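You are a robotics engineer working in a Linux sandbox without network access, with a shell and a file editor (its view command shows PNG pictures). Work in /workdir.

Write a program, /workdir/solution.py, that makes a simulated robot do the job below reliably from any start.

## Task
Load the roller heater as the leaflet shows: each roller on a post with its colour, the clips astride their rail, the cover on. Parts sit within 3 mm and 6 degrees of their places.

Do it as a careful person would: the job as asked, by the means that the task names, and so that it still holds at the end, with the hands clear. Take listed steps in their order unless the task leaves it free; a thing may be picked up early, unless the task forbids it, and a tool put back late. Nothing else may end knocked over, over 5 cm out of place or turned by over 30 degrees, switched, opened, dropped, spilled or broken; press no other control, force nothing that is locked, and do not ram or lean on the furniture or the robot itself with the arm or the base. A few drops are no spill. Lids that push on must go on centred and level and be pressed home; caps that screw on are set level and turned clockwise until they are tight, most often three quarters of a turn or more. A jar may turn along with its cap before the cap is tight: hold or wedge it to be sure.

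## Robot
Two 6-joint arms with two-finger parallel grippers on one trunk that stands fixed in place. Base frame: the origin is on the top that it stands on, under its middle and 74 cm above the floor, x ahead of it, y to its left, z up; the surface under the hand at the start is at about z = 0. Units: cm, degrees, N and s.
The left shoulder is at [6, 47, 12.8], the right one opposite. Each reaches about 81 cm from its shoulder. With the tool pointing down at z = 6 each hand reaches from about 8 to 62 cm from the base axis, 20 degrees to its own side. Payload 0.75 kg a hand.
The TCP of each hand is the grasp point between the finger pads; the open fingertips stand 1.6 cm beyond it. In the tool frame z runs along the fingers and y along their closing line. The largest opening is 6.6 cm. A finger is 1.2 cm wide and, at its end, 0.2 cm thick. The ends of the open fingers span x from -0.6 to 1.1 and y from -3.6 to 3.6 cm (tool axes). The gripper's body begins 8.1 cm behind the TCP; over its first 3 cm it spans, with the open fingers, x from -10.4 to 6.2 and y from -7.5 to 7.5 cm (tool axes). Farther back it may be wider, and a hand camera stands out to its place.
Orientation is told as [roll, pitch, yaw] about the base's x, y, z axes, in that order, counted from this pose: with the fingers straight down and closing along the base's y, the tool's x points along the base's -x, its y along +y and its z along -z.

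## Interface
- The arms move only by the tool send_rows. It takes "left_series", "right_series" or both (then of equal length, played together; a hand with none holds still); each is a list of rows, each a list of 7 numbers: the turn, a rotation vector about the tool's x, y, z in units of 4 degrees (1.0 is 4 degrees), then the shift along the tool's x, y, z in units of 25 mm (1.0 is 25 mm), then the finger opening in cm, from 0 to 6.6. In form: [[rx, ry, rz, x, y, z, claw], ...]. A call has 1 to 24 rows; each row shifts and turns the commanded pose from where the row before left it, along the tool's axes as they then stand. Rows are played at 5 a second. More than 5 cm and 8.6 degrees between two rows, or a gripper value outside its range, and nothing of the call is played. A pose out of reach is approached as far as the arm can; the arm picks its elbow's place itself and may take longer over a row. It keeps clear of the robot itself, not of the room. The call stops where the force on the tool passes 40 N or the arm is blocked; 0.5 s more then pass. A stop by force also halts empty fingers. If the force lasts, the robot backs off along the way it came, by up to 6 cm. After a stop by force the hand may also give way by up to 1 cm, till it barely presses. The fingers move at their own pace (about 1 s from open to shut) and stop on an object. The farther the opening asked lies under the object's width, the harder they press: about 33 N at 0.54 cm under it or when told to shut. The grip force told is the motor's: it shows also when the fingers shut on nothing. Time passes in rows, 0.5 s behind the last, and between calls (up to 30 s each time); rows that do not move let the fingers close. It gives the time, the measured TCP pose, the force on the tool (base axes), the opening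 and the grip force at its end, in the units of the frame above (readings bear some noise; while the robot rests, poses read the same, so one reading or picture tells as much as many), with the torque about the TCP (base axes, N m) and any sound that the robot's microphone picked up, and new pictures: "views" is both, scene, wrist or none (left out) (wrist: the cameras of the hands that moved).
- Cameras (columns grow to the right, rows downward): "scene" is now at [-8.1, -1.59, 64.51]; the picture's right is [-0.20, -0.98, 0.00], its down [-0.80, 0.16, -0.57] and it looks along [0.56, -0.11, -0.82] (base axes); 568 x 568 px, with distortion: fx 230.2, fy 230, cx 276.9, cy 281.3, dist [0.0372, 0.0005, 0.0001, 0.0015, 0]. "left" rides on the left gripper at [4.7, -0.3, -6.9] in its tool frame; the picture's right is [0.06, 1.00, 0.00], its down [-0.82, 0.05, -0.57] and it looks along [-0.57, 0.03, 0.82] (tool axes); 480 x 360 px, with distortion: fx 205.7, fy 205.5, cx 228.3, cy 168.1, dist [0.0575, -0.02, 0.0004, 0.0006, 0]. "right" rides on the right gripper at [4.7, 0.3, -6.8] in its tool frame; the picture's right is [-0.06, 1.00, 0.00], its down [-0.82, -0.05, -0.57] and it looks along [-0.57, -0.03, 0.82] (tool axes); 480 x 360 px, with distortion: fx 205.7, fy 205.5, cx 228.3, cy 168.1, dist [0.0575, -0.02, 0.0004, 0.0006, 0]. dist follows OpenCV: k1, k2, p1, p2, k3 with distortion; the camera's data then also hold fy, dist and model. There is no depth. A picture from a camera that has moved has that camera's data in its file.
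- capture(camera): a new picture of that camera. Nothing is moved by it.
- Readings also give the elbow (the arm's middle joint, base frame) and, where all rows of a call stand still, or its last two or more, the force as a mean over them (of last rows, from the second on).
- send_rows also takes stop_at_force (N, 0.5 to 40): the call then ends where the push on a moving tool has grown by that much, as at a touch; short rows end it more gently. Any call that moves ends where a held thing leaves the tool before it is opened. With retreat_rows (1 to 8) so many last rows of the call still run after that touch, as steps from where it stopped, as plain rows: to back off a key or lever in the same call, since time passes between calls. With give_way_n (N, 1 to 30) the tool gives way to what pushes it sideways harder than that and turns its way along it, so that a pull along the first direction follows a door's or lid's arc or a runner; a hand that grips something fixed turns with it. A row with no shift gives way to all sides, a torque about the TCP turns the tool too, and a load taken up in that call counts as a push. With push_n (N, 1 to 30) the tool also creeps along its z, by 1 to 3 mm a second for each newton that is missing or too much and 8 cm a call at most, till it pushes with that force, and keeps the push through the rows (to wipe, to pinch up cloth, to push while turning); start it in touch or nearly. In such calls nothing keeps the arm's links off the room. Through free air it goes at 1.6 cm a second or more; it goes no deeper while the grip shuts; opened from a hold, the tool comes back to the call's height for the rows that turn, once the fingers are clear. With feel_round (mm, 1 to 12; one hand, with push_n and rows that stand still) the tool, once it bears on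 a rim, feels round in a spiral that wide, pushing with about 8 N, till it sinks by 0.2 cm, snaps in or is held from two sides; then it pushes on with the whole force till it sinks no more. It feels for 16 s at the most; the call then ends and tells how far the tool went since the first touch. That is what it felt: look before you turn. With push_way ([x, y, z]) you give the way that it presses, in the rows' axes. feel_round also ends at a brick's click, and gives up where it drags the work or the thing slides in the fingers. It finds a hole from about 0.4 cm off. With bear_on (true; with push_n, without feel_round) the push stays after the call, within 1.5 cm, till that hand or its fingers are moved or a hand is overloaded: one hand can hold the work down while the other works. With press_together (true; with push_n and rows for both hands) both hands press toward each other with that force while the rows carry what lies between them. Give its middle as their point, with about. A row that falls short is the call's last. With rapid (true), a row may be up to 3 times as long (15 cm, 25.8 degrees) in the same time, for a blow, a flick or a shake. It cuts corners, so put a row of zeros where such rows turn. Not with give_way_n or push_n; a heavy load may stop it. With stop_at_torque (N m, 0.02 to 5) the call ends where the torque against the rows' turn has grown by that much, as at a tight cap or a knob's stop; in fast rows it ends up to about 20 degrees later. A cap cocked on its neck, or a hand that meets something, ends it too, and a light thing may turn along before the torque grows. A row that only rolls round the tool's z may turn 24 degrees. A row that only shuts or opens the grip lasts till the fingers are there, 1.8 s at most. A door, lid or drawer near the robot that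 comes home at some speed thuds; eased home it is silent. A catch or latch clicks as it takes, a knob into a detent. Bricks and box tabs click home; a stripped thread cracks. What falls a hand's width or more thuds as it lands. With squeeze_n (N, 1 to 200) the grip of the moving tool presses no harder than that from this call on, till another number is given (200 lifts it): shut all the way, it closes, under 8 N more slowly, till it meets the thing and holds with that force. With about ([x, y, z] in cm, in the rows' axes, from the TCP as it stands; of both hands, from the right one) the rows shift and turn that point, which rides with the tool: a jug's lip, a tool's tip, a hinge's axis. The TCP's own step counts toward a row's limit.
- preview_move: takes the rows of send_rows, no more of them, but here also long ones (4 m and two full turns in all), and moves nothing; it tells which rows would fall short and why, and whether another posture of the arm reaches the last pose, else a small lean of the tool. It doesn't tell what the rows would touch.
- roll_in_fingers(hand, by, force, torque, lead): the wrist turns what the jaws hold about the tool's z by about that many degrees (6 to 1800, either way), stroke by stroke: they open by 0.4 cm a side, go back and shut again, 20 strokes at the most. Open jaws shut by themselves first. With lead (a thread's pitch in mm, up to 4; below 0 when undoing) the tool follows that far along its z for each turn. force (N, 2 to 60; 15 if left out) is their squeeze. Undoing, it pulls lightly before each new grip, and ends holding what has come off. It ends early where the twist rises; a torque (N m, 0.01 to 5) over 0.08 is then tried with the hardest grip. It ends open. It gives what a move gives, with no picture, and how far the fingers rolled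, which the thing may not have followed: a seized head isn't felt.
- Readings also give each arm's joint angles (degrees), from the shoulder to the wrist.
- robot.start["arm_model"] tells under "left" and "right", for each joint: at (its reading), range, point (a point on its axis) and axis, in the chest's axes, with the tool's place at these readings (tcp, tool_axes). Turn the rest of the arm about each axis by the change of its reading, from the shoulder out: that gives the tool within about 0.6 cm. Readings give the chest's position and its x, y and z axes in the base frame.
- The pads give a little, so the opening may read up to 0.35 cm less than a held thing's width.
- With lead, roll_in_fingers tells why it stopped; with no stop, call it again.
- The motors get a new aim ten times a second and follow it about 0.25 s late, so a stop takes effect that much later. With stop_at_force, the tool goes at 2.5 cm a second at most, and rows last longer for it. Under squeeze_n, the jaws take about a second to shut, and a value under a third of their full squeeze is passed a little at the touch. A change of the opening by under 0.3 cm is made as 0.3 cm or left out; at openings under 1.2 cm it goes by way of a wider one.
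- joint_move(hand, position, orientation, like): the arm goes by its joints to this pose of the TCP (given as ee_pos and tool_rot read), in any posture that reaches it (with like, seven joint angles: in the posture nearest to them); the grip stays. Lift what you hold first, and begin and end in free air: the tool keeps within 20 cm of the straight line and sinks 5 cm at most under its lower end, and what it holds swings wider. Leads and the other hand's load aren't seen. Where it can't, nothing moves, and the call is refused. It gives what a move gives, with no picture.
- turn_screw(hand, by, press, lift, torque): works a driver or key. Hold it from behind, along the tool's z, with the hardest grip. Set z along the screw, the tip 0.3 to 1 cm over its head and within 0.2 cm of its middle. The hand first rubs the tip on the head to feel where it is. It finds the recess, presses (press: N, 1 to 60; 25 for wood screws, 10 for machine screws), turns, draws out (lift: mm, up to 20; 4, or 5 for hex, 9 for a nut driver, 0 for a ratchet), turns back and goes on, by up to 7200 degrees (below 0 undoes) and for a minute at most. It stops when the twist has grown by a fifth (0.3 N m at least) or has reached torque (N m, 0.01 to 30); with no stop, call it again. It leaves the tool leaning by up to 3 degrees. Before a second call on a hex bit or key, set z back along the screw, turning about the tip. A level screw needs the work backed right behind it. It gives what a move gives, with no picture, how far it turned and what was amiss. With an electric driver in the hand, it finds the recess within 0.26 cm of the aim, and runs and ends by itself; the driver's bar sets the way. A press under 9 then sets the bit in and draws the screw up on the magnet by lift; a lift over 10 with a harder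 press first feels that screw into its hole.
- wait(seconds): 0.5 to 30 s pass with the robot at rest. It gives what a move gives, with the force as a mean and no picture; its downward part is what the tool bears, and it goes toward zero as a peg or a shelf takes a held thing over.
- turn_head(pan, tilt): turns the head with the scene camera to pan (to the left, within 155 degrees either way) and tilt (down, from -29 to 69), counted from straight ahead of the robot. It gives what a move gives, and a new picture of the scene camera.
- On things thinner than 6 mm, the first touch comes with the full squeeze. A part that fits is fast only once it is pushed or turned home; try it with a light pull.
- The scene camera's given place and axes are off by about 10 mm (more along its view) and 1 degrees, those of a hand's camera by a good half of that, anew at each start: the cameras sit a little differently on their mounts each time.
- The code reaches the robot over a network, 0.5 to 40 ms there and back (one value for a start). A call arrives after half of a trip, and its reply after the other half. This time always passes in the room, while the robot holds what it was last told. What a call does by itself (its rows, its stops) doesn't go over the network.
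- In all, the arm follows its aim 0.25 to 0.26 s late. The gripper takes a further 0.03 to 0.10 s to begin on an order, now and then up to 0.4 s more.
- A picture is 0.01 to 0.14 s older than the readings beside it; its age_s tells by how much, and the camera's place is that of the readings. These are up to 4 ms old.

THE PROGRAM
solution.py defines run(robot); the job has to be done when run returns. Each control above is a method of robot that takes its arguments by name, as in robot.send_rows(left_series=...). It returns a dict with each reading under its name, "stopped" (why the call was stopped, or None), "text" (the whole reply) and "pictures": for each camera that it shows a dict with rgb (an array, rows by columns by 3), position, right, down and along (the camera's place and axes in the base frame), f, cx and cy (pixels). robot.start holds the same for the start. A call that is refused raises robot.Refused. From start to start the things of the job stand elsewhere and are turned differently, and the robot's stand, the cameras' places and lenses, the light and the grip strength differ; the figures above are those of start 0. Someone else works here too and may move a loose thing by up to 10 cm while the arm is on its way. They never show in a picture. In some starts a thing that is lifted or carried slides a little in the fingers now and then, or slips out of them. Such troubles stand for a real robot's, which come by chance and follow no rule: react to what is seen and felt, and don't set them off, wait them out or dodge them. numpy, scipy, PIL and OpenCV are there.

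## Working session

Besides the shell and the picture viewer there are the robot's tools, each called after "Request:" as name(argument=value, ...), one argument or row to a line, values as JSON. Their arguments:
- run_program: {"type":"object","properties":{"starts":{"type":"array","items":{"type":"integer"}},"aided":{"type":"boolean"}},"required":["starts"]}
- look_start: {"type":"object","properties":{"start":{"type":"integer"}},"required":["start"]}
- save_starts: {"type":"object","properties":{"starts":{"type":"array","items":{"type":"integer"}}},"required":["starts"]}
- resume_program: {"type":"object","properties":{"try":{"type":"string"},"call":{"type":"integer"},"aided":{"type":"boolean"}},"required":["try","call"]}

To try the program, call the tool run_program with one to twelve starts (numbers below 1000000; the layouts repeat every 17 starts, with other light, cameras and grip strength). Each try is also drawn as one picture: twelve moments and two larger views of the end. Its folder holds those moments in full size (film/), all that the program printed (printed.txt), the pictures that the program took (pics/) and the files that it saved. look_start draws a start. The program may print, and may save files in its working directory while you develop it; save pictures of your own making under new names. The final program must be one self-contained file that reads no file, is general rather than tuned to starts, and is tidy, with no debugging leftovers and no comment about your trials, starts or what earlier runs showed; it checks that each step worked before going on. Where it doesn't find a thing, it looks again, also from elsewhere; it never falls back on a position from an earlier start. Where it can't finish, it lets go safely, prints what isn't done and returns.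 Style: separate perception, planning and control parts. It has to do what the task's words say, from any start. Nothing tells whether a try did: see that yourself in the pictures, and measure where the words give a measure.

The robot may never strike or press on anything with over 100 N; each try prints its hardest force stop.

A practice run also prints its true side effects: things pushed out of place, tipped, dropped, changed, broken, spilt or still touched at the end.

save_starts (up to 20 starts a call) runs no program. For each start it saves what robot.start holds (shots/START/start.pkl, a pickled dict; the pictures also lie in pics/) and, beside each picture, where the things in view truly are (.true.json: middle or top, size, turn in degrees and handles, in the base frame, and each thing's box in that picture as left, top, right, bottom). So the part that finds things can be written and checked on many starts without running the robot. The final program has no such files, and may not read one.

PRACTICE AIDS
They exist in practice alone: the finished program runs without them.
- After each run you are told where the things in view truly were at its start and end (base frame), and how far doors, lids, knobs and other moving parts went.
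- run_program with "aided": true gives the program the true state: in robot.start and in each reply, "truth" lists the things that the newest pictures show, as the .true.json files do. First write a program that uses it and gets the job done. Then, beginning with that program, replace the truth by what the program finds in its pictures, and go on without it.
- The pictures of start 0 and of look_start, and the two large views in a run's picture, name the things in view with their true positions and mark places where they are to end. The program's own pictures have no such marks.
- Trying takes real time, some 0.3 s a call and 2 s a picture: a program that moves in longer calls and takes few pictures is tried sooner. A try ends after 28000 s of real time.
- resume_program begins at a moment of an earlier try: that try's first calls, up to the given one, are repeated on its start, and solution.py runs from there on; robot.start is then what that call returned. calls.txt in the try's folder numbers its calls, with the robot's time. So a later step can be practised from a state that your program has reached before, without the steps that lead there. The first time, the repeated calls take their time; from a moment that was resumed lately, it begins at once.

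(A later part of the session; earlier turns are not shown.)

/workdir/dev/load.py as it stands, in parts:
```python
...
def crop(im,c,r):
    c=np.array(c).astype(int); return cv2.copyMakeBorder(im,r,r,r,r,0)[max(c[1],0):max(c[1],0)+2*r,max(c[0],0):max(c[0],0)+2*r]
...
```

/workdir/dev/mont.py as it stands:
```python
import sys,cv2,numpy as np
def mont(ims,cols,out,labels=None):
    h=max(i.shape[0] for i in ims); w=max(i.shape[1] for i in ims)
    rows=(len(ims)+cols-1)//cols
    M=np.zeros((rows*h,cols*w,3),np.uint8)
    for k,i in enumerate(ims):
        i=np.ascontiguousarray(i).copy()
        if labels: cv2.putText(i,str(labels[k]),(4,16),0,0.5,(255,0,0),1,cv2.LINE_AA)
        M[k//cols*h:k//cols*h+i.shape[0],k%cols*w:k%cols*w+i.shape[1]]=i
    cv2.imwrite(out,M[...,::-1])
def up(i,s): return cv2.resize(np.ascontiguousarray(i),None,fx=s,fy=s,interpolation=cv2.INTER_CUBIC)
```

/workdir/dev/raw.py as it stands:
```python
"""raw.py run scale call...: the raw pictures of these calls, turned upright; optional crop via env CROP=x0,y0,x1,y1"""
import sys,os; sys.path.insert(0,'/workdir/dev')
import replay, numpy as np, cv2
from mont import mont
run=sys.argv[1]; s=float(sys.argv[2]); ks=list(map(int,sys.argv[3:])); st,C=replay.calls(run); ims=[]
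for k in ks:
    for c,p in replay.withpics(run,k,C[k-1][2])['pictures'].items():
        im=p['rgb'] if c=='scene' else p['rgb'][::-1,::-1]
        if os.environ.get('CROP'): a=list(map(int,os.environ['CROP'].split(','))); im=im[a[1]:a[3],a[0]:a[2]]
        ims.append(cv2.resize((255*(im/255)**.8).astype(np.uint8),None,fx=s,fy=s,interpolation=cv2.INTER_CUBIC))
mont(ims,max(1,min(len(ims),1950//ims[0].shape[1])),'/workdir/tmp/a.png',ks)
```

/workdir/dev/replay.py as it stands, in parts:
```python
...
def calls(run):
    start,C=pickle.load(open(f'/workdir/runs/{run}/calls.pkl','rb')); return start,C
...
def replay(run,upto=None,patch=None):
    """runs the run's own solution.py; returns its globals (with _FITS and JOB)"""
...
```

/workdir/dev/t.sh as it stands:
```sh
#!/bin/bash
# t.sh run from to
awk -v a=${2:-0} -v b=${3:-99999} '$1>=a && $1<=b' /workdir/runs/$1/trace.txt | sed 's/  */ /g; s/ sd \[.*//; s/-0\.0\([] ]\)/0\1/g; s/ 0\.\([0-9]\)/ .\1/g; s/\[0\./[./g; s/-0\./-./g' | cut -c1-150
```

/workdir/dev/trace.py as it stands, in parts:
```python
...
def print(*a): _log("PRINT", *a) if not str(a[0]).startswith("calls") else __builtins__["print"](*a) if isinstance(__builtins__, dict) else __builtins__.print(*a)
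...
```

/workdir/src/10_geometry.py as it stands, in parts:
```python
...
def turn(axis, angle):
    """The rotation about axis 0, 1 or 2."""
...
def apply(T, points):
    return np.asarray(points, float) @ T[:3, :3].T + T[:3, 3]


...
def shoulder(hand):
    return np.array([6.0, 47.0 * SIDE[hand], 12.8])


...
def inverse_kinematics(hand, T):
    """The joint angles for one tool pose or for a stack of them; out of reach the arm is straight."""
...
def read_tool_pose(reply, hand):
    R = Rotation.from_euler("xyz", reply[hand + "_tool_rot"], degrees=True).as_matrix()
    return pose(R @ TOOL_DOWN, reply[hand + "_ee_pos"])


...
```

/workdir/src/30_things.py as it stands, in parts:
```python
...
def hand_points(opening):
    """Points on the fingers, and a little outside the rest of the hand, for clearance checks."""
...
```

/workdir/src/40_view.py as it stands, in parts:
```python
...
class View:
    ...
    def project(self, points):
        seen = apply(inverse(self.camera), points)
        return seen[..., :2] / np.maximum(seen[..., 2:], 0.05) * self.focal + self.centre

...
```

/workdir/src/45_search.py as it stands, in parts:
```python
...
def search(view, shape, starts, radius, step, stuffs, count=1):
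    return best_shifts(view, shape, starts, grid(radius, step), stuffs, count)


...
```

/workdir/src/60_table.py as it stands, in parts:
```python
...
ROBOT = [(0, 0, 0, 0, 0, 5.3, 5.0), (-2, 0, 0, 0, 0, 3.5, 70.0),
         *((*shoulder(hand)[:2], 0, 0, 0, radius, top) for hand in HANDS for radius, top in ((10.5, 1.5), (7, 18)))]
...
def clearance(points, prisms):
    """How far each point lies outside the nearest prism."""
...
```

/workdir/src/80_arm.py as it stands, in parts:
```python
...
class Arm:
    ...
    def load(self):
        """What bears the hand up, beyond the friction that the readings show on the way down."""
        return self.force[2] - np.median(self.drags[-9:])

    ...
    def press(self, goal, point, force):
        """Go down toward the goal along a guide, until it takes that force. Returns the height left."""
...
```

View /workdir/tmp/a.png

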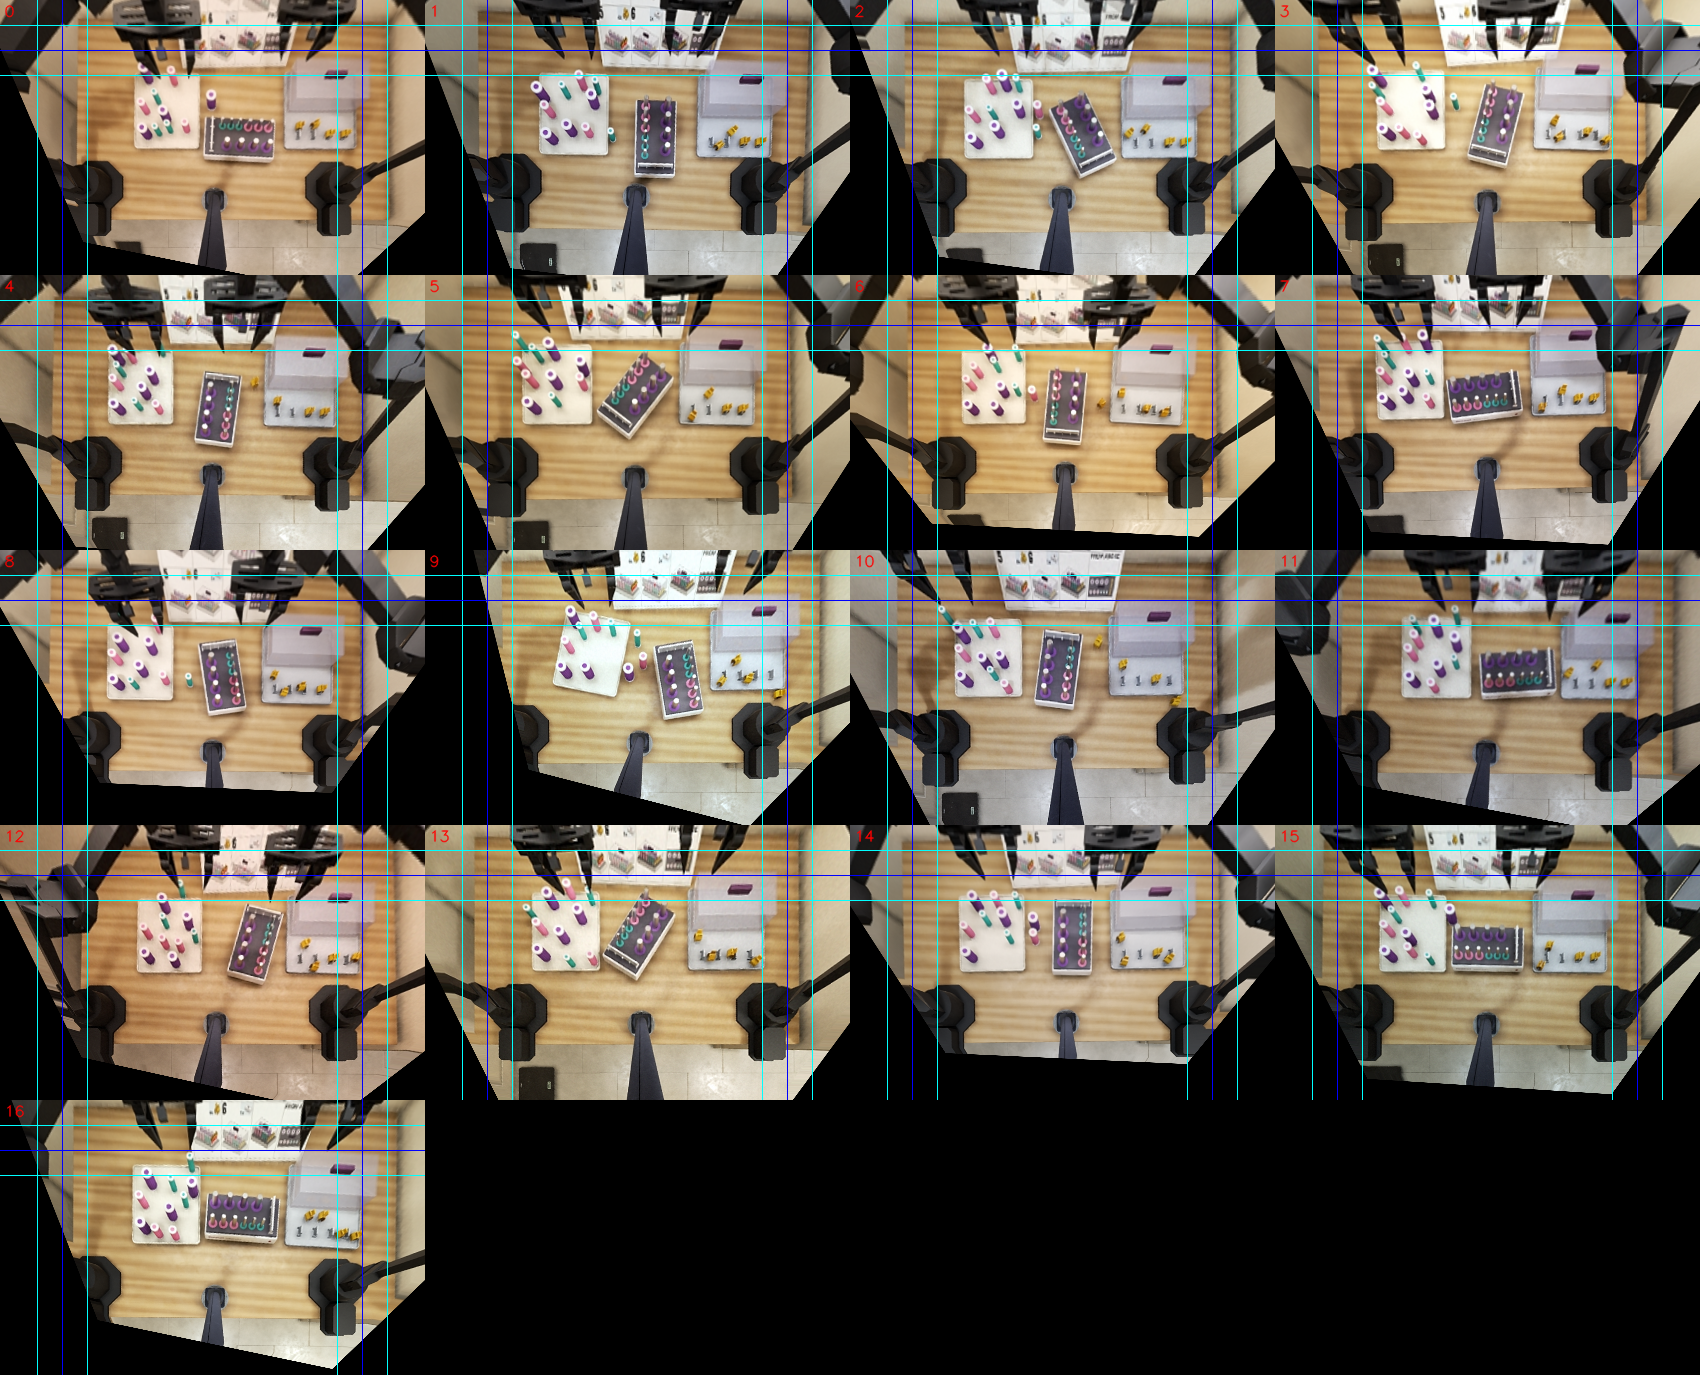

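```bash
cd /workdir && cat > tmp/w2.py <<'E'
import sys; sys.path.insert(0,'dev')
from load import *
import replay,re
for r in (39,42,44,46,47,48):
    st,C=replay.calls(f'018_start{r}')
    print('==',r,r%17); n=0; hard=''
    for k,(name,kw,rep) in enumerate(C):
        if isinstance(rep,str) or name!='send_rows': continue
        h='left' if 'left_series' in kw else 'right'
        m=re.search(r'hardest press[^\n]*',rep['text']); new=m and m.group(0)!=hard
        if m: hard=m.group(0)
        if (rep['stopped'] or 'out of reach' in rep['text'] or new) and n<7:
            n+=1
            T=read_tool_pose(rep,h); q=inverse_kinematics(h,T); P=apply(T,hand_points(round(rep[h+'_gripper_width'],1)))
            corner=shoulder(h)+turn(2,q[0])@turn(1,q[1])@[0,0,30]
            print(k+1,h,T[:3,3].round(1),'q',q.round(0),'corner',corner.round(1),'hand ymin',P[P[:,1].argmin()].round(1),'rob %.1f'%clearance(P,ROBOT).min(),'F',rep[h+'_wrist_force'],(rep['stopped'] or '')[30:90],re.findall('out of reach[^\n]{0,70}',rep['text'])[:1], hard[-45:] if new else '')
E
python3 tmp/w2.py
```

```text
== 39 5
== 42 8
== 44 10
382 right [ 24.4 -37.   16.7] q [ 40. -34. 134. -12.  72.  45.] corner [ -7.  -57.9  37.5] hand ymin [ 24.8 -44.4  24.2] rob 6.7 F [-1.1, -6.2, -7.3]  the arm was blocked (upper arm on something outside); the c [] dest press of base, trunk or arm so far: 44 N
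439 right [40.6 -1.4  8.9] q [ 51.  38.  61.   7.  68. -32.] corner [ 17.7 -32.8  36.5] hand ymin [ 42.3 -11.1  29.3] rob 20.0 F [12.9, 13.5, 8.5]  the force on the tool passed its limit at 40 N (the reading [] 
464 right [40.6 -1.3  8.9] q [ 51.  38.  61.   7.  68. -32.] corner [ 17.7 -32.7  36.5] hand ymin [ 42.2 -11.   29.3] rob 20.0 F [12.1, 13.6, 7.9]  the force on the tool passed its limit at 40 N (the reading [] 
584 right [ 19.  -43.8   6.2] q [ 17. -35. 154.  -2.  62.  27.] corner [-10.5 -52.1  37.3] hand ymin [ 20.4 -51.6  13.2] rob 0.0 F [-2.5, 0.6, 7.2]  ['out of reach, approached as far as the arm can: row 1 (row 1: the arm would meet t'] 
592 right [ 18.8 -44.   10.3] q [ 40. -26. 145. -17.  83. 146.] corner [ -4.2 -55.5  39.7] hand ymin [ 20.  -50.5  26. ] rob 0.3 F [-0.5, 0.1, 6.8]  ['out of reach, approached as far as the arm can: row 1 (row 1: the arm would meet t'] 
598 right [ 19.2 -43.9   9.4] q [ 40. -25. 146. -18.  80. 146.] corner [ -3.7 -55.1  40. ] hand ymin [ 20.3 -50.4  25. ] rob 0.5 F [-0.4, 1.3, 7.7]  ['out of reach, approached as far as the arm can: row 1 (row 1: the arm would meet t'] 
== 46 12
122 left [46.1 20.1 12. ] q [-36.  12.  99.   8.  45. -24.] corner [11.  43.3 42.1] hand ymin [43.4 13.1 19.5] rob 20.0 F [1.4, -2.5, 1.7] the held thing left the tool; the commanded pose is now the  [] 
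212 right [16.2  2.8 12.9] q [79. 31. 64. -3. 84. -2.] corner [  8.8 -31.9  38.6] hand ymin [16.1 -4.2 20.4] rob 6.3 F [0.9, 9.7, 4.2] : the held thing left the tool; the commanded pose is now th [] 
234 right [10.1 -0.1  4.7] q [ 98.  20. 109. -53.  41. 116.] corner [  4.6 -37.   41.1] hand ymin [ -2.  -13.   18.8] rob -0.2 F [1.3, -11.5, 2.8]  ['out of reach, approached as far as the arm can: row 1 (row 1: the arm would meet t'] 
235 right [10.1 -0.   4.7] q [ 98.  20. 109. -53.  41. 116.] corner [  4.6 -37.   41.1] hand ymin [ -2.  -13.   18.8] rob -0.2 F [1.0, -11.0, 2.7]  ['out of reach, approached as far as the arm can: row 1 (row 1: the arm would meet t'] 
236 right [10.1  0.   4.7] q [ 98.  20. 109. -53.  41. 116.] corner [  4.6 -37.   41.1] hand ymin [ -2.  -13.   18.8] rob -0.2 F [0.3, -10.5, 3.3]  ['out of reach, approached as far as the arm can: row 1 (row 1: the arm would meet t'] 
237 right [10.1  0.   4.7] q [ 98.  20. 109. -53.  41. 116.] corner [  4.6 -37.   41.1] hand ymin [ -2.  -13.   18.8] rob -0.3 F [0.5, -10.6, 2.7]  ['out of reach, approached as far as the arm can: row 1 (row 1: the arm would meet t'] 
238 right [10.1  0.   4.8] q [ 98.  20. 109. -53.  41. 116.] corner [  4.6 -37.   41.1] hand ymin [ -2.  -13.   18.8] rob -0.3 F [-0.1, -9.6, 3.1]  ['out of reach, approached as far as the arm can: row 1 (row 1: the arm would meet t'] 
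== 47 13
458 right [ 23.5 -39.8  16.4] q [ 43. -35. 136. -20.  78.  88.] corner [ -6.7 -58.9  37.3] hand ymin [ 27.8 -47.   31.2] rob 3.9 F [-1.0, -3.9, -4.8] : the arm was blocked (upper arm on something outside); the  [] 
459 right [ 24.2 -38.7  16.9] q [ 45. -34. 134. -21.  77.  86.] corner [ -5.9 -58.8  37.7] hand ymin [ 28.8 -45.5  31.8] rob 4.2 F [3.3, 3.5, 0.5]  the arm was blocked (upper arm on something outside); the c [] 
575 right [ 44.2 -48.   16.9] q [-11.  11.  90.  19.  89.  59.] corner [ 11.4 -48.1  42.3] hand ymin [ 46.3 -63.7  22.8] rob 20.0 F [1.9, 2.6, 0.2] : the force on the tool passed its limit at 40 N (the readin [] 
657 right [32.4  1.3 13.7] q [ 56.  44.  40.  14.  96. -88.] corner [ 17.6 -29.6  34.3] hand ymin [31.5 -7.4 19.6] rob 19.8 F [-11.8, -16.5, -9.8]  the force on the tool passed its limit at 40 N (the reading [] 
== 48 14
507 right [42.9 -7.3  9.4] q [ 46.  35.  64.   3.  74. -42.] corner [ 17.9 -34.7  37.4] hand ymin [ 43.4 -15.1  16.1] rob 20.0 F [-9.7, -10.1, -4.0]  the force on the tool passed its limit at 40 N (the reading [] 
536 right [ 25.1 -31.9  16.4] q [ 52. -31. 134. -19.  64.  50.] corner [ -3.5 -59.3  38.4] hand ymin [ 21.3 -40.1  22. ] rob 8.8 F [-0.2, -5.6, -4.5] : the arm was blocked (upper arm on something outside); the  [] dest press of base, trunk or arm so far: 59 N
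630 right [ 40.6 -49.9  17.4] q [-11.  -2. 103.  10.  79.  59.] corner [  5.1 -46.8  42.8] hand ymin [ 41.8 -64.3  26.3] rob 19.4 F [6.0, -0.2, 3.2]  the force on the tool passed its limit at 40 N (the reading [] 
635 right [ 42.  -54.7  17.6] q [-22.  -3. 106.  20.  70. -79.] corner [  4.6 -46.4  42.8] hand ymin [ 37.  -65.5  36.8] rob 20.0 F [-0.2, 1.0, -0.1]  the arm was blocked (hand on something outside); the comman [] 
```

```bash
cd /workdir && dev/t.sh 018_start44 405 470
```

```text
 405 go r [40.55 -1.11 7.79] miss [.2 -.2 -.2] [.11 -.02 .11] b0.3 st F [12 15 3] w 1.64
 406 go r [40.65 -1.07 7.36] miss [0 0 0] [.01 -.06 -.26] b0.1 st F [14 17 2] w 1.64
 407 go r [40.72 -1.11 6.99] miss [-.6 .4 .1] [-.06 -.02 -.33] b0.2 st [0 0 .4 0 -.3] F [8 9 6] w 1.64
 408 go r [40.74 -1.12 7.00] miss [-.3 .2 .1] [-.08 -.01 -.59] b0.3 st [.0 .6 -.2 -.1 .3] F [-14 -19 2] w 1.64
 409 go r [40.73 -1.06 6.32] miss [-.4 .2 .3] [-.07 -.07 .09] b0.3 st [.1 .9 .2 -.1 .0] F [4 5 14] w 1.64
 409 pressed to 26 N, left -.09 miss [-.07 -.07] load 8
 410 go r [40.68 -1.17 6.00] miss [-.1 .2 .0] [-.02 .04 -.04] b0.3 st [.1 1.1 -.2 -.2 .7] F [8 9 12] w 1.64
 411 go r [40.69 -1.22 5.59] miss [.2 .1 .0] [-.03 .09 .01] b0.3 st [.1 1.2 -.3 -.2 .9] F [2 2 13] w 1.64
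 412 go r [40.70 -1.21 5.56] miss [.0 -.1 .2] [-.04 .08 -.10] b0.3 st [.0 1.1 -.1 -.1 .7] F [-3 -5 11] w 1.64
 412 pressed to 26 N, left .10 miss [-.04 .08] load 5
 413 go r [40.76 -1.17 5.46] miss [-.4 -.1 .5] [-.10 .04 -.36] b0.3 st [.1 1.1 .1 -.1 .4] F [10 9 24] w 1.64
 413 pressed to 14 N, left 1.15 miss [-.10 .04] load 18
 414 go r [40.78 -1.07 9.61] miss [0 -.1 .2] [.02 -.03 .01] b0.2 st F [-3 -3 -4] w 1.64
 415 fingers 2.34 -> 2.28
 416 go r [40.96 -.75 14.85] miss [-.1 .5 -.2] [-.15 -.16 -.35] b0.3 st F [-15 -19 -7] w 2.32
 416 CHECK_SEATED
 417 fit heater 157/181 s0.00 at [30.56 1.79 .15] yaw -7.9 tilt .1 d [.1 .1 -.1][.01 .03 .15]
 417 fit clip 105/127 s0.94 at [40.68 -1.17 5.75] yaw -8.7 tilt 2.0 d [1.5 1.1 -.8][.02 -.03 .61]
 417 SITS 11 [1.5 1.1 -.8][.02 -.03 .61]
 418 go r [40.70 -1.16 12.75] miss [0 .1 .1] [-.04 .03 -.03] b0.1 st F [17 19 3] w 2.32
 419 go r [40.74 -1.02 11.56] miss [-.2 .2 -.1] [-.09 -.11 -.37] b0 st F [0 -0 4] w 2.32
 420 go r [40.65 -1.14 10.53] miss [0 -.1 -.1] [.01 .01 .12] b-.1 st F [4 5 5] w 2.32
 421 go r [40.63 -1.22 9.77] miss [0 .0 .1] [.03 .08 .06] b-.1 st F [5 5 5] w 2.32
 422 go r [40.69 -1.15 9.62] miss [-.3 .3 .2] [-.04 .01 -.21] b0.1 st F [4 4 6] w 2.32
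 423 go r [40.69 -1.13 9.61] miss [-.3 .3 .1] [-.04 -.01 -.20] b0.4 st F [-9 -11 1] w 2.3
 424 go r [40.69 -1.12 9.60] miss [-.3 .3 0] [-.04 -.02 -.19] b0.7 st F [-5 -8 4] w 2.3
 425 go r [40.73 -1.03 9.51] miss [-.1 .1 .0] [-.08 -.11 -.10] b0.9 st F [-11 -14 2] w 2.28
 426 fingers .0 -> 1.68
 427 go r [40.67 -1.00 5.50] miss [-.2 .1 -.1] [-.02 -.13 -.15] b0.2 st F [16 19 0] w 1.66
 428 go r [40.66 -1.01 5.50] miss [-.3 .2 0] [-.00 -.13 -.15] b0.2 st [0 0 .2 0 -.1] F [10 13 -3] w 1.66
 429 go r [40.61 -1.04 5.50] miss [-.2 .1 -.1] [.04 -.09 -.15] b0.5 st [-.1 .1 .2 -.1 .1] F [15 20 8] w 1.64
 430 go r [40.63 -1.06 5.51] miss [-.3 .1 .0] [.02 -.08 -.16] b0.7 st [-.1 .2 .2 -.1 .1] F [8 11 12] w 1.64
 431 go r [40.67 -1.11 5.46] miss [-.2 .1 .0] [-.02 -.02 -.11] b0.7 st [-.1 .4 .1 -.2 .3] F [5 7 11] w 1.66
 431 pressed to 26 N, left .11 miss [-.02 -.02] load 6
 432 go r [40.78 -1.13 5.34] miss [-.4 .2 .2] [-.13 -.00 -.33] b0.7 st [0 .6 .0 -.2 .3] F [9 12 20] w 1.64
 433 go r [40.81 -1.10 5.30] miss [-.5 .2 .3] [-.15 -.03 -.31] b0.7 st [.1 .8 .1 -.2 .4] F [6 6 17] w 1.64
 434 go r [40.82 -1.11 5.31] miss [-.2 .4 .1] [-.17 -.02 -.36] b0.7 st [.1 1.1 .1 -.3 .5] F [-5 -9 12] w 1.64
 435 go r [40.80 -1.12 5.30] miss [-.3 .2 .2] [-.15 -.02 -.37] b0.7 st [.1 1.2 .4 -.2 .5] F [8 6 18] w 1.64
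 436 go r [40.80 -1.11 5.29] miss [-.4 .1 .3] [-.14 -.02 -.34] b0.7 st [.2 1.4 .6 -.2 .4] F [7 5 21] w 1.64
 437 go r [40.84 -1.11 5.30] miss [-.4 .2 .3] [-.19 -.02 -.36] b0.7 st [.2 1.6 .8 -.4 .4] F [10 8 24] w 1.64
 438 go r [40.86 -1.11 5.30] miss [-.4 .3 .3] [-.21 -.02 -.35] b0.7 st [.3 1.7 1.0 -.4 .5] F [3 -0 21] w 1.64
 439 STOPPED stopped in row 1 (right hand): the force on the tool passed its limit at 40 N (the readings are from after the stop); the commanded pose 
 439 SETBACK the right arm stopped short: stopped in row 1 (right hand): the force on the tool passed its limit at 40 N (the readings are from after t
 439 PRINT the right arm stopped short: stopped in row 1 (right hand): the force on the tool passed its limit at 40 N (the readings are from after the
 439 RECOVER
 440 fingers .0 -> 1.64
 441 fingers 2.34 -> 2.32
 442 go r [40.90 -.66 15.88] miss [-1.2 1.1 .0] [-.02 -.09 -1.38] b0.0 st F [-11 -14 -8] w 2.34
 442 CHECK_SEATED
 443 fit heater 150/172 s0.00 at [30.58 1.80 .09] yaw -7.9 tilt .1 d [.1 0 -.1][.02 .05 .09]
 443 fit clip 110/132 s0.94 at [40.65 -1.17 5.45] yaw -8.8 tilt 2.3 d [1.2 2.0 -.9][-.01 -.05 .36]
 443 SITS 11 [1.2 2.0 -.9][-.01 -.05 .36]
 444 go r [40.84 -1.04 13.81] miss [-.9 .8 0] [-.18 -.09 -.71] b1.0 st F [3 2 5] w 2.34
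 445 go r [40.75 -1.14 11.55] miss [.2 -.1 .1] [-.10 .01 -.02] b1.6 st F [3 4 6] w 2.34
 446 go r [40.68 -1.12 10.62] miss [.1 .0 -.1] [-.03 -.01 -.11] b0.9 st F [9 10 4] w 2.34
 447 go r [40.68 -1.16 9.84] miss [.0 .1 .0] [-.02 .02 .08] b1.1 st F [3 4 4] w 2.34
 448 go r [40.80 -1.08 9.52] miss [-.5 .4 .2] [-.14 -.06 -.36] b1.3 st F [1 -0 7] w 2.28
 449 go r [40.79 -1.09 9.52] miss [-.6 .3 .3] [-.13 -.05 -.36] b1.6 st F [-6 -7 3] w 2.26
 450 go r [40.78 -1.09 9.50] miss [-.4 .2 .2] [-.13 -.05 -.34] b1.9 st F [-9 -12 3] w 2.26
 451 go r [40.84 -1.09 9.42] miss [-.5 .3 .2] [-.18 -.05 -.26] b2.1 st F [8 7 13] w 2.24
 451 lowered .2578754974181674 miss [-.18 -.05 -.26]
 452 fingers .0 -> 1.72
 453 go r [40.66 -1.10 5.49] miss [-.1 0 .1] [-.01 -.04 -.14] b2.1 st F [-6 -9 6] w 1.72
 454 go r [40.76 -1.05 5.36] miss [-.3 .3 -.2] [-.11 -.09 -.01] b2.1 st [.0 .0 .1 -.1 -.1] F [8 6 13] w 1.66
 454 pressed to 26 N, left .01 miss [-.11 -.09] load 9
 455 go r [40.78 -1.05 5.34] miss [-.1 .4 .2] [-.13 -.09 -.33] b2.1 st [.0 .1 .0 -.1 .2] F [4 1 14] w 1.66
 456 go r [40.78 -1.03 5.34] miss [-.2 .4 .0] [-.13 -.10 -.35] b2.1 st [0 .2 .3 .1 .1] F [1 -2 14] w 1.66
 457 go r [40.77 -.97 5.30] miss [-.6 .1 0] [-.12 -.17 -.31] b2.1 st [0 .3 .5 .2 .1] F [7 6 16] w 1.64
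 458 go r [40.78 -.96 5.28] miss [-.7 .2 .2] [-.13 -.17 -.33] b2.1 st [.0 .5 .6 -.1 .2] F [14 13 22] w 1.64
 459 go r [40.79 -.98 5.28] miss [-.6 .1 .5] [-.14 -.16 -.35] b2.1 st [.1 .7 .6 -.4 .4] F [11 9 20] w 1.64
 460 go r [40.80 -.98 5.28] miss [-.6 .2 .5] [-.14 -.16 -.35] b2.1 st [.1 .9 .8 -.5 .5] F [12 10 21] w 1.64
 461 go r [40.80 -.99 5.29] miss [-.6 .2 .4] [-.14 -.15 -.36] b2.1 st [.1 1.2 .8 -.5 .7] F [9 8 18] w 1.64
 462 go r [40.80 -1.00 5.29] miss [-.5 .2 .4] [-.15 -.13 -.35] b2.1 st [.1 1.4 .9 -.5 .8] F [15 13 24] w 1.64
 463 go r [40.80 -1.00 5.29] miss [-.5 .2 .4] [-.15 -.13 -.35] b2.1 st [.1 1.6 1.1 -.5 .8] F [13 13 23] w 1.64
 464 STOPPED stopped in row 1 (right hand): the force on the tool passed its limit at 40 N (the readings are from after the stop); the commanded pose 
 464 SETBACK the right arm stopped short: stopped in row 1 (right hand): the force on the tool passed its limit at 40 N (the readings are from after t
 464 PRINT the right arm stopped short: stopped in row 1 (right hand): the force on the tool passed its limit at 40 N (the readings are from after the
 464 RECOVER
 465 fingers .0 -> 1.64
 466 fingers 2.34 -> 2.3
 467 go r [40.93 -.57 16.04] miss [-1.3 1.3 .1] [-.11 -.08 -1.54] b0.0 st F [-12 -16 -8] w 2.34
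 467 CHECK_SEATED
 468 fit heater 142/161 s0.00 at [30.57 1.78 .13] yaw -7.8 tilt .1 d [.1 .0 0][.01 .02 .13]
 468 fit clip 117/136 s0.94 at [40.66 -1.19 5.60] yaw -10.6 tilt 1.8 d [1.0 1.4 -2.8][-.00 -.06 .48]
 468 SITS 11 [1.0 1.4 -2.8][-.00 -.06 .48]
 468 PLAN ('right', 'clip', '[27.3 -35.0 2.4]', 'grasp', 1, 'pitch 8', 'slot', 10, '[10.4 -4.5 5.0]', 'tilt 0', 'cost 3.5')
 468 PICK
 469 go r [29.28 -34.83 16.37] miss [-1.4 1.3 .1] [-.33 -.18 -.55] b0.0 st F [10 6 1] w 3.44
 470 find clip 117/138 s0.90 at [27.18 -35.27 .51] yaw 89.3 tilt .1 d [.1 .1 -1.1][-.25 .15 .01]
```

```bash
cd /workdir && for r in 39 42 44 47 48; do echo == $r; awk '/PLAN.*clip/{f=1} /PLAN.*cover/{f=0} f' runs/018_start$r/trace.txt | grep -E "PLAN.*held|pressed|SITS" | sed 's/  */ /g; s/PLAN (.right., .clip., .held., .grasp., 0, //; s/pressed to/P/; s/, left//; s/miss//' | cut -c1-90 | paste -sd'|' | sed 's/| *[0-9]* .pitch/\n pitch/g'; done
```

```text
== 39
 397 'pitch 16', 'slot', 10, '[10.4 -4.5 5.0]', 'tilt 0', 'cost 4.0')| 416 P 26 N 0.06  [-0.01 -0.08] load 10| 425 P 26 N 0.15  [0.03 0.03] load 25| 425 P 26 N 1.30  [0.03 0.03] load 25| 429 SITS 10 [-0.2 0.6 0.5][-0.02 -0.08 0.64]| 454 P 26 N 0.12  [-0.00 -0.05] load 11| 463 P 26 N 0.64  [0.09 0.06] load 28| 467 SITS 10 [0.5 0.7 0.7][-0.02 -0.05 -0.05]
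 pitch 8', 'slot', 11, '[10.4 -1.5 5.0]', 'tilt 0', 'cost 2.4')| 494 P 26 N 0.10  [-0.00 -0.12] load 12| 503 P 26 N 0.33  [0.05 -0.03] load 26| 503 P 26 N 1.48  [0.05 -0.03] load 26| 507 SITS 11 [0.4 1.1 0.1][-0.04 0.08 0.66]| 532 P 26 N 0.16  [0.05 -0.03] load 26| 532 P 26 N 1.31  [0.05 -0.03] load 26| 536 SITS 11 [1.8 0.3 0.8][-0.02 0.07 0.87]| 562 P 26 N 0.11  [0.09 -0.02] load 21| 566 P 26 N 1.21  [0.11 -0.02] load 32| 570 SITS 11 [3.4 0.9 0.5][-0.04 0.08 0.63]
 pitch 0', 'slot', 12, '[10.4 1.5 5.0]', 'tilt 0', 'cost 1.2')| 597 P 26 N -0.27  [-0.00 -0.07] load 9| 601 P 26 N 0.11  [0.04 -0.05] load 2| 602 P 16 N 0.74  [0.02 -0.05] load 17| 606 SITS 12 [-2.0 0.2 0.7][-0.04 -0.07 0.20]
 pitch 16', 'slot', 13, '[10.4 4.5 5.0]', 'tilt 0', 'cost 1.4')| 638 P 26 N 0.01  [0.01 0.06] load 10| 642 P 26 N 0.01  [0.07 0.05] load 18| 645 P 24 N 0.76  [0.06 0.06] load 28| 649 SITS 13 [-0.0 0.5 0.6][-0.02 -0.09 0.21]
== 42
 432 'pitch 8', 'slot', 11, '[10.4 -1.5 5.0]', 'tilt 0', 'cost 3.1')| 449 P 26 N -0.14  [0.03 -0.04] load 11| 452 P 26 N -0.12  [-0.03 0.02] load 10| 455 P 17 N 0.80  [-0.02 0.02] load 21| 459 SITS 11 [0.1 -0.4 -0.2][-0.02 -0.05 0.05]
 pitch 8', 'slot', 10, '[10.4 -4.5 5.0]', 'tilt 0', 'cost 2.6')| 488 P 26 N 0.08  [0.01 -0.01] load 13| 492 P 26 N 0.04  [0.01 0.03] load 14| 494 P 21 N 0.82  [-0.01 0.04] load 22| 498 SITS 10 [0.6 -0.6 1.5][0.02 -0.07 0.30]
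 pitch 16', 'slot', 12, '[10.4 1.5 5.0]', 'tilt 0', 'cost 1.6')
 pitch 13', 'slot', 12, '[10.4 1.5 5.0]', 'tilt 0', 'cost 4.1')
 pitch 14', 'slot', 12, '[10.4 1.5 5.0]', 'tilt 0', 'cost 6.5')
 pitch 13', 'slot', None, '[12.0 8.0 0.0]', 'tilt 0', 'cost 7.3')| 562 P 3 N 0.48  [-0.01 -0.10] load 5| 581 PLAN ('left', 'clip', 'held', 'grasp', 0, 'pitch 16', 'slot', 12, '[10.4 1.5 5.0]', '| 591 P 26 N 0.00  [-0.01 -0.09] load 7| 602 P 26 N -0.23  [-0.02 -0.10] load 23| 603 P 26 N 0.92  [-0.02 -0.10] load 31| 607 SITS 12 [-0.6 0.1 -0.1][0.02 -0.12 0.05]
 pitch 24', 'slot', 13, '[10.4 4.5 5.0]', 'tilt 0', 'cost 3.0')| 635 P 26 N -0.13  [0.03 -0.08] load 0| 639 P 26 N 0.12  [-0.01 -0.00] load 1| 642 P 15 N 0.69  [-0.04 0.04] load 17| 646 SITS 13 [0.2 0.2 0.5][-0.01 -0.03 -0.06]
== 44
 396 'pitch 16', 'slot', 11, '[10.4 -1.5 5.0]', 'tilt 0', 'cost 4.2')| 409 P 26 N -0.09  [-0.07 -0.07] load 8| 412 P 26 N 0.10  [-0.04 0.08] load 5| 413 P 14 N 1.15  [-0.10 0.04] load 18| 417 SITS 11 [1.5 1.1 -0.8][0.02 -0.03 0.61]| 431 P 26 N 0.11  [-0.02 -0.02] load 6| 443 SITS 11 [1.2 2.0 -0.9][-0.01 -0.05 0.36]| 454 P 26 N 0.01  [-0.11 -0.09] load 9| 468 SITS 11 [1.0 1.4 -2.8][-0.00 -0.06 0.48]
 pitch 8', 'slot', 10, '[10.4 -4.5 5.0]', 'tilt 0', 'cost 2.5')| 502 P 26 N 0.04  [-0.01 -0.02] load 16| 518 P 26 N 0.12  [-0.02 0.02] load 28| 518 P 26 N 1.27  [-0.02 0.02] load 28| 522 SITS 10 [-2.3 -0.3 0.1][0.00 -0.20 0.79]| 546 P 26 N 0.24  [0.05 -0.18] load 25| 546 P 26 N 1.39  [0.05 -0.18] load 25| 550 SITS 10 [-4.8 -1.2 -0.3][-0.00 -0.22 0.88]| 570 P 26 N 0.13  [0.06 -0.11] load 18| 570 P 26 N 1.28  [0.06 -0.11] load 18| 574 SITS 10 [-6.4 -1.1 -0.1][0.01 -0.22 0.73]
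 pitch 16', 'slot', 12, '[10.4 1.5 5.0]', 'tilt 0', 'cost 2.5')
 pitch 16', 'slot', 12, '[10.4 1.5 5.0]', 'tilt 0', 'cost 4.7')| 661 P 26 N -0.03  [-0.04 -0.06] load 17| 674 P 26 N -0.33  [0.01 0.14] load 23| 676 P 26 N 0.80  [0.00 0.12] load 22| 680 SITS 12 [-0.2 -0.4 -0.0][0.01 -0.02 -0.01]
 pitch 25', 'slot', None, '[12.0 -2.0 0.0]', 'tilt 0', 'cost 8.4')| 704 P 3 N 0.44  [-0.08 -0.09] load 8| 724 PLAN ('left', 'clip', 'held', 'grasp', 0, 'pitch 8', 'slot', 13, '[10.4 4.5 5.0]', 't| 737 P 26 N -0.02  [-0.02 0.07] load 13| 746 P 26 N 0.29  [-0.01 0.07] load 26| 746 P 26 N 1.44  [-0.01 0.07] load 26| 750 SITS 13 [-0.1 0.1 0.5][-0.04 -0.03 0.97]| 761 P 26 N -0.08  [0.09 0.04] load 12| 770 P 24 N 0.67  [-0.01 0.07] load 31| 774 SITS 13 [-0.7 -0.3 0.4][-0.02 -0.07 0.26]
== 47
 426 'pitch 24', 'slot', 10, '[10.4 -4.5 5.0]', 'tilt 0', 'cost 5.3')| 438 P 26 N 0.11  [0.03 -0.01] load 5| 448 P 26 N -0.38  [0.10 0.13] load 2| 453 P 22 N 0.69  [0.04 -0.00] load 26| 457 SITS 10 [0.2 0.4 0.5][-0.02 -0.07 -0.02]
 pitch 16', 'slot', 11, '[10.4 -1.5 5.0]', 'tilt 0', 'cost 2.2')| 500 P 26 N 0.11  [0.02 -0.03] load 5| 505 P 26 N -0.31  [0.00 0.03] load 4| 506 P 13 N 0.74  [0.04 0.03] load 14| 510 SITS 11 [-0.4 -2.2 -0.2][0.07 -0.13 0.12]
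 pitch 8', 'slot', 12, '[10.4 1.5 5.0]', 'tilt 0', 'cost 1.3')| 537 P 26 N 0.04  [-0.06 -0.10] load 8| 549 P 26 N -0.31  [0.01 -0.03] load 11| 552 P 18 N 0.71  [-0.01 -0.06] load 22| 556 SITS 12 [-1.8 -2.4 -0.0][0.07 -0.11 0.09]
 pitch 15', 'slot', None, '[14.0 -8.0 0.0]', 'tilt 0', 'cost 7.4')
 pitch 26', 'slot', None, '[42.0 -56.0 0.0]', 'tilt 0', 'cost 7.7')
 pitch 26', 'slot', None, '[14.0 -10.0 0.0]', 'tilt 0', 'cost 7.7')
 pitch 17', 'slot', None, '[18.0 -12.0 0.0]', 'tilt 0', 'cost 7.3')
 pitch 13', 'slot', None, '[44.0 -56.0 0.0]', 'tilt 0', 'cost 7.4')| 597 P 3 N 0.67  [-0.41 0.15] load 15
 pitch 8', 'slot', 13, '[10.4 4.5 5.0]', 'tilt 0', 'cost 0.8')| 628 P 26 N 0.08  [-0.06 -0.06] load 5| 631 P 26 N -0.08  [0.01 0.02] load 3| 633 P 12 N 0.74  [0.01 0.00] load 15| 638 SITS 13 [0.2 -1.9 0.4][0.05 -0.02 0.23]
== 48
 421 'pitch 8', 'slot', 11, '[10.4 -1.5 5.0]', 'tilt 0', 'cost 3.2')| 435 P 26 N 0.10  [-0.02 -0.10] load 12| 444 P 26 N 0.33  [-0.00 -0.03] load 25| 444 P 26 N 1.48  [-0.00 -0.03] load 25| 448 SITS 11 [0.8 -0.6 0.0][-0.00 0.08 0.66]| 460 P 26 N -0.09  [-0.06 0.02] load 0| 463 P 26 N 0.83  [-0.08 -0.02] load 24| 467 SITS 11 [0.1 0.3 0.7][-0.00 0.00 0.12]
 pitch 8', 'slot', 10, '[10.4 -4.5 5.0]', 'tilt 0', 'cost 2.5')| 495 P 26 N -0.02  [0.04 -0.06] load 8| 511 SITS 10 [3.6 -0.2 0.2][0.01 -0.03 1.05]| 526 P 26 N -0.24  [0.00 -0.01] load 12| 531 P 26 N 0.84  [-0.01 -0.10] load 29| 535 SITS 10 [1.8 0.8 0.0][-0.01 -0.01 0.15]
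 pitch 16', 'slot', 13, '[10.4 4.5 5.0]', 'tilt 0', 'cost 4.2')| 575 P 26 N 0.05  [0.04 -0.02] load 3| 582 P 26 N 0.19  [0.01 0.04] load 26| 582 P 26 N 1.34  [0.01 0.04] load 26| 586 SITS 13 [-0.2 -0.7 -0.3][0.01 -0.12 0.72]| 597 P 26 N 0.04  [-0.11 0.06] load 15| 606 P 26 N 0.73  [-0.06 -0.01] load 26| 610 SITS 13 [1.0 0.1 0.1][0.00 0.02 0.13]
 pitch 25', 'slot', None, '[12.0 -10.0 0.0]', 'tilt 0', 'cost 8.8')
 pitch 9', 'slot', None, '[38.0 -56.0 0.0]', 'tilt 0', 'cost 8.2')
 pitch 9', 'slot', None, '[38.0 -56.0 0.0]', 'tilt 0', 'cost 8.2')
 pitch 27', 'slot', None, '[42.0 -56.0 0.0]', 'tilt 0', 'cost 9.0')
 pitch 27', 'slot', None, '[12.0 -6.0 0.0]', 'tilt 0', 'cost 9.0')| 646 P 3 N 0.52  [-0.04 -0.31] load 7
 pitch 16', 'slot', 12, '[10.4 1.5 5.0]', 'tilt 0', 'cost 1.6')
 pitch 14', 'slot', 12, '[10.4 1.5 5.0]', 'tilt 0', 'cost 4.0')
 pitch 14', 'slot', 12, '[10.4 1.5 5.0]', 'tilt 0', 'cost 6.6')| 710 P 26 N -0.19  [0.04 -0.09] load 7| 716 P 26 N 0.44  [-0.00 0.01] load 26| 716 P 26 N 1.59  [-0.00 0.01] load 26| 720 SITS 12 [0.8 0.6 0.6][-0.02 0.03 0.95]| 736 P 26 N -0.23  [0.03 0.10] load 10| 740 P 26 N 0.88  [-0.01 0.10] load 16| 744 SITS 12 [-0.6 0.3 -0.5][0.00 -0.00 0.24]
```

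```bash
cd /workdir && CROP=140,60,360,280 python3 dev/raw.py 018_start44 3 417 443 468
```

```text
(no output)
```

View /workdir/tmp/a.png

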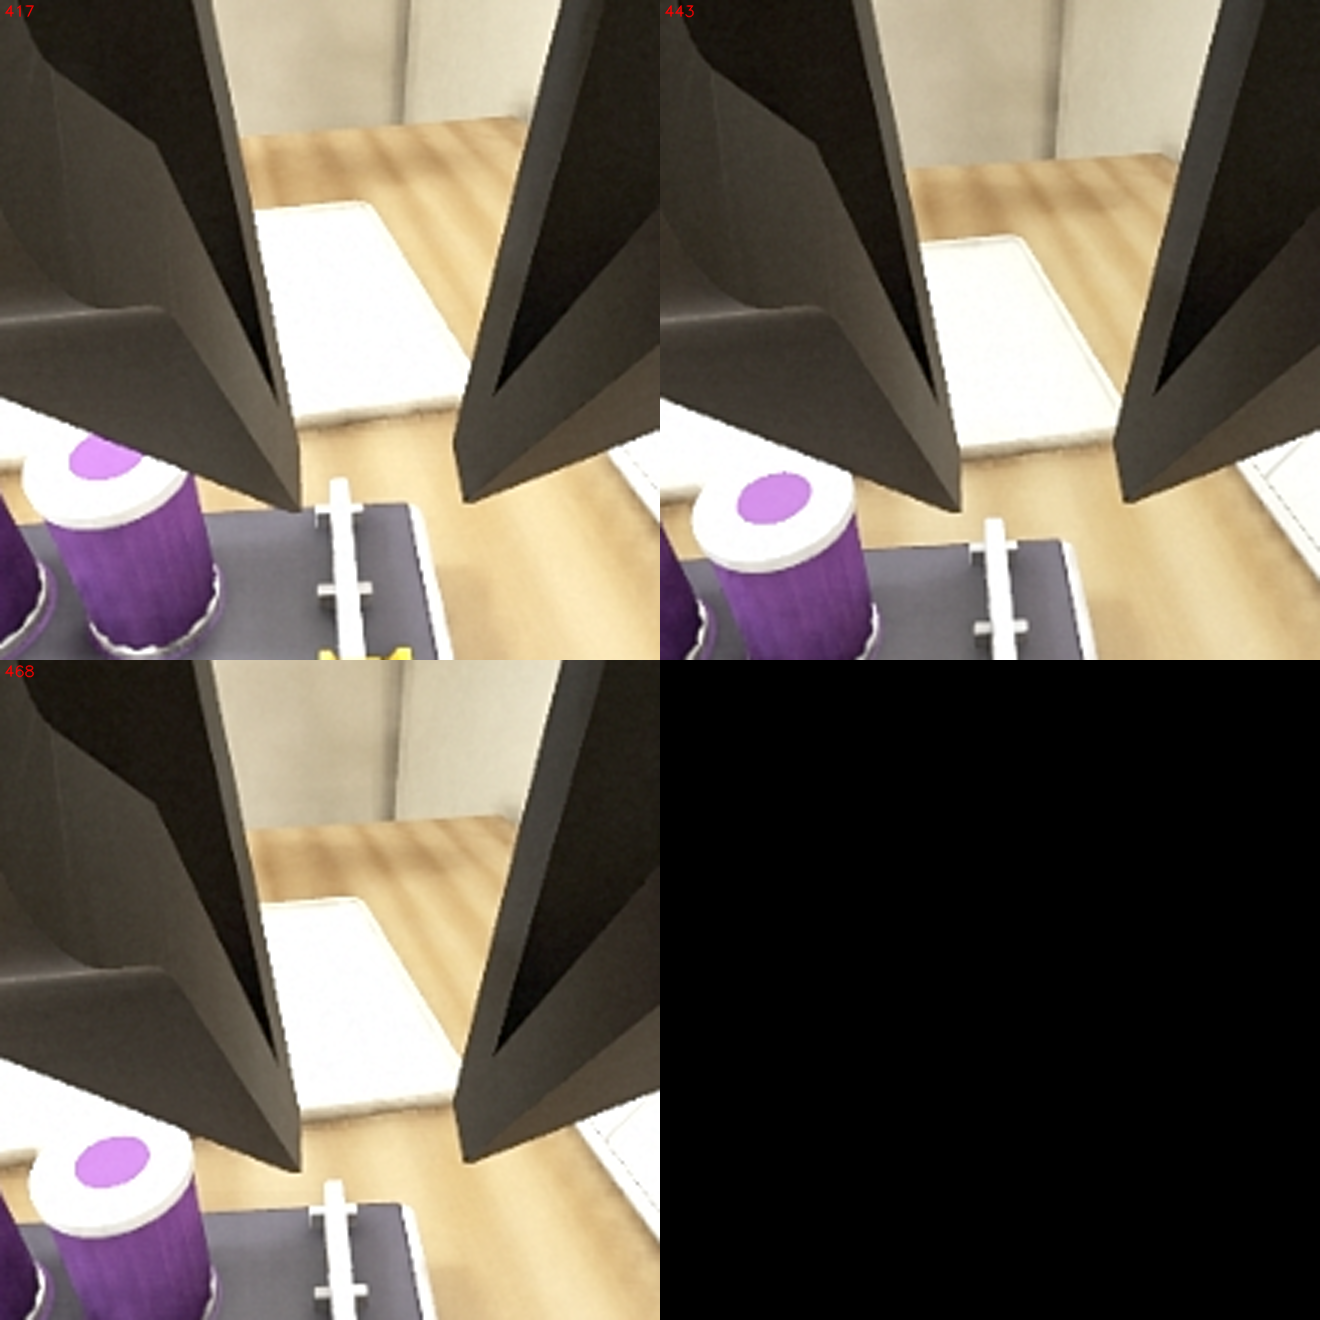

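```bash
cd /workdir && cat > tmp/w3.py <<'E'
import sys; sys.path.insert(0,'dev')
import replay,load,pickle
from load import np,cv2,mont
out={}
for run,ks in (('018_start44',(417,468,522,574,680,750,774)),('018_start39',(429,467,507,570,606))):
    G=replay.replay(run,max(ks))
    for k in ks:
        fs=[f for c,w,f in G['_FITS'] if c==k]; f=fs[-1]; v=f.view
        out[run,k]=(v.rgb,v.project(G['apply'](f.pose,[0,0,1.5])),v.camera,fs[0].pose,f.pose,v.focal,v.centre)
pickle.dump(out,open('tmp/stuck.pkl','wb'))
ims=[];lab=[]
for (run,k),(rgb,c,*_) in out.items():
    im=load.crop((255*(rgb/255)**.8).astype(np.uint8),c,48)[::-1,::-1]
    ims.append(cv2.resize(np.ascontiguousarray(im),None,fx=4.5,fy=4.5,interpolation=cv2.INTER_CUBIC)); lab.append(run[-2:]+' %d'%k)
mont(ims,4,'tmp/a.png',lab)
E
time python3 tmp/w3.py
```

```text
real	0m42.644s
user	0m45.502s
sys	0m1.164s
```

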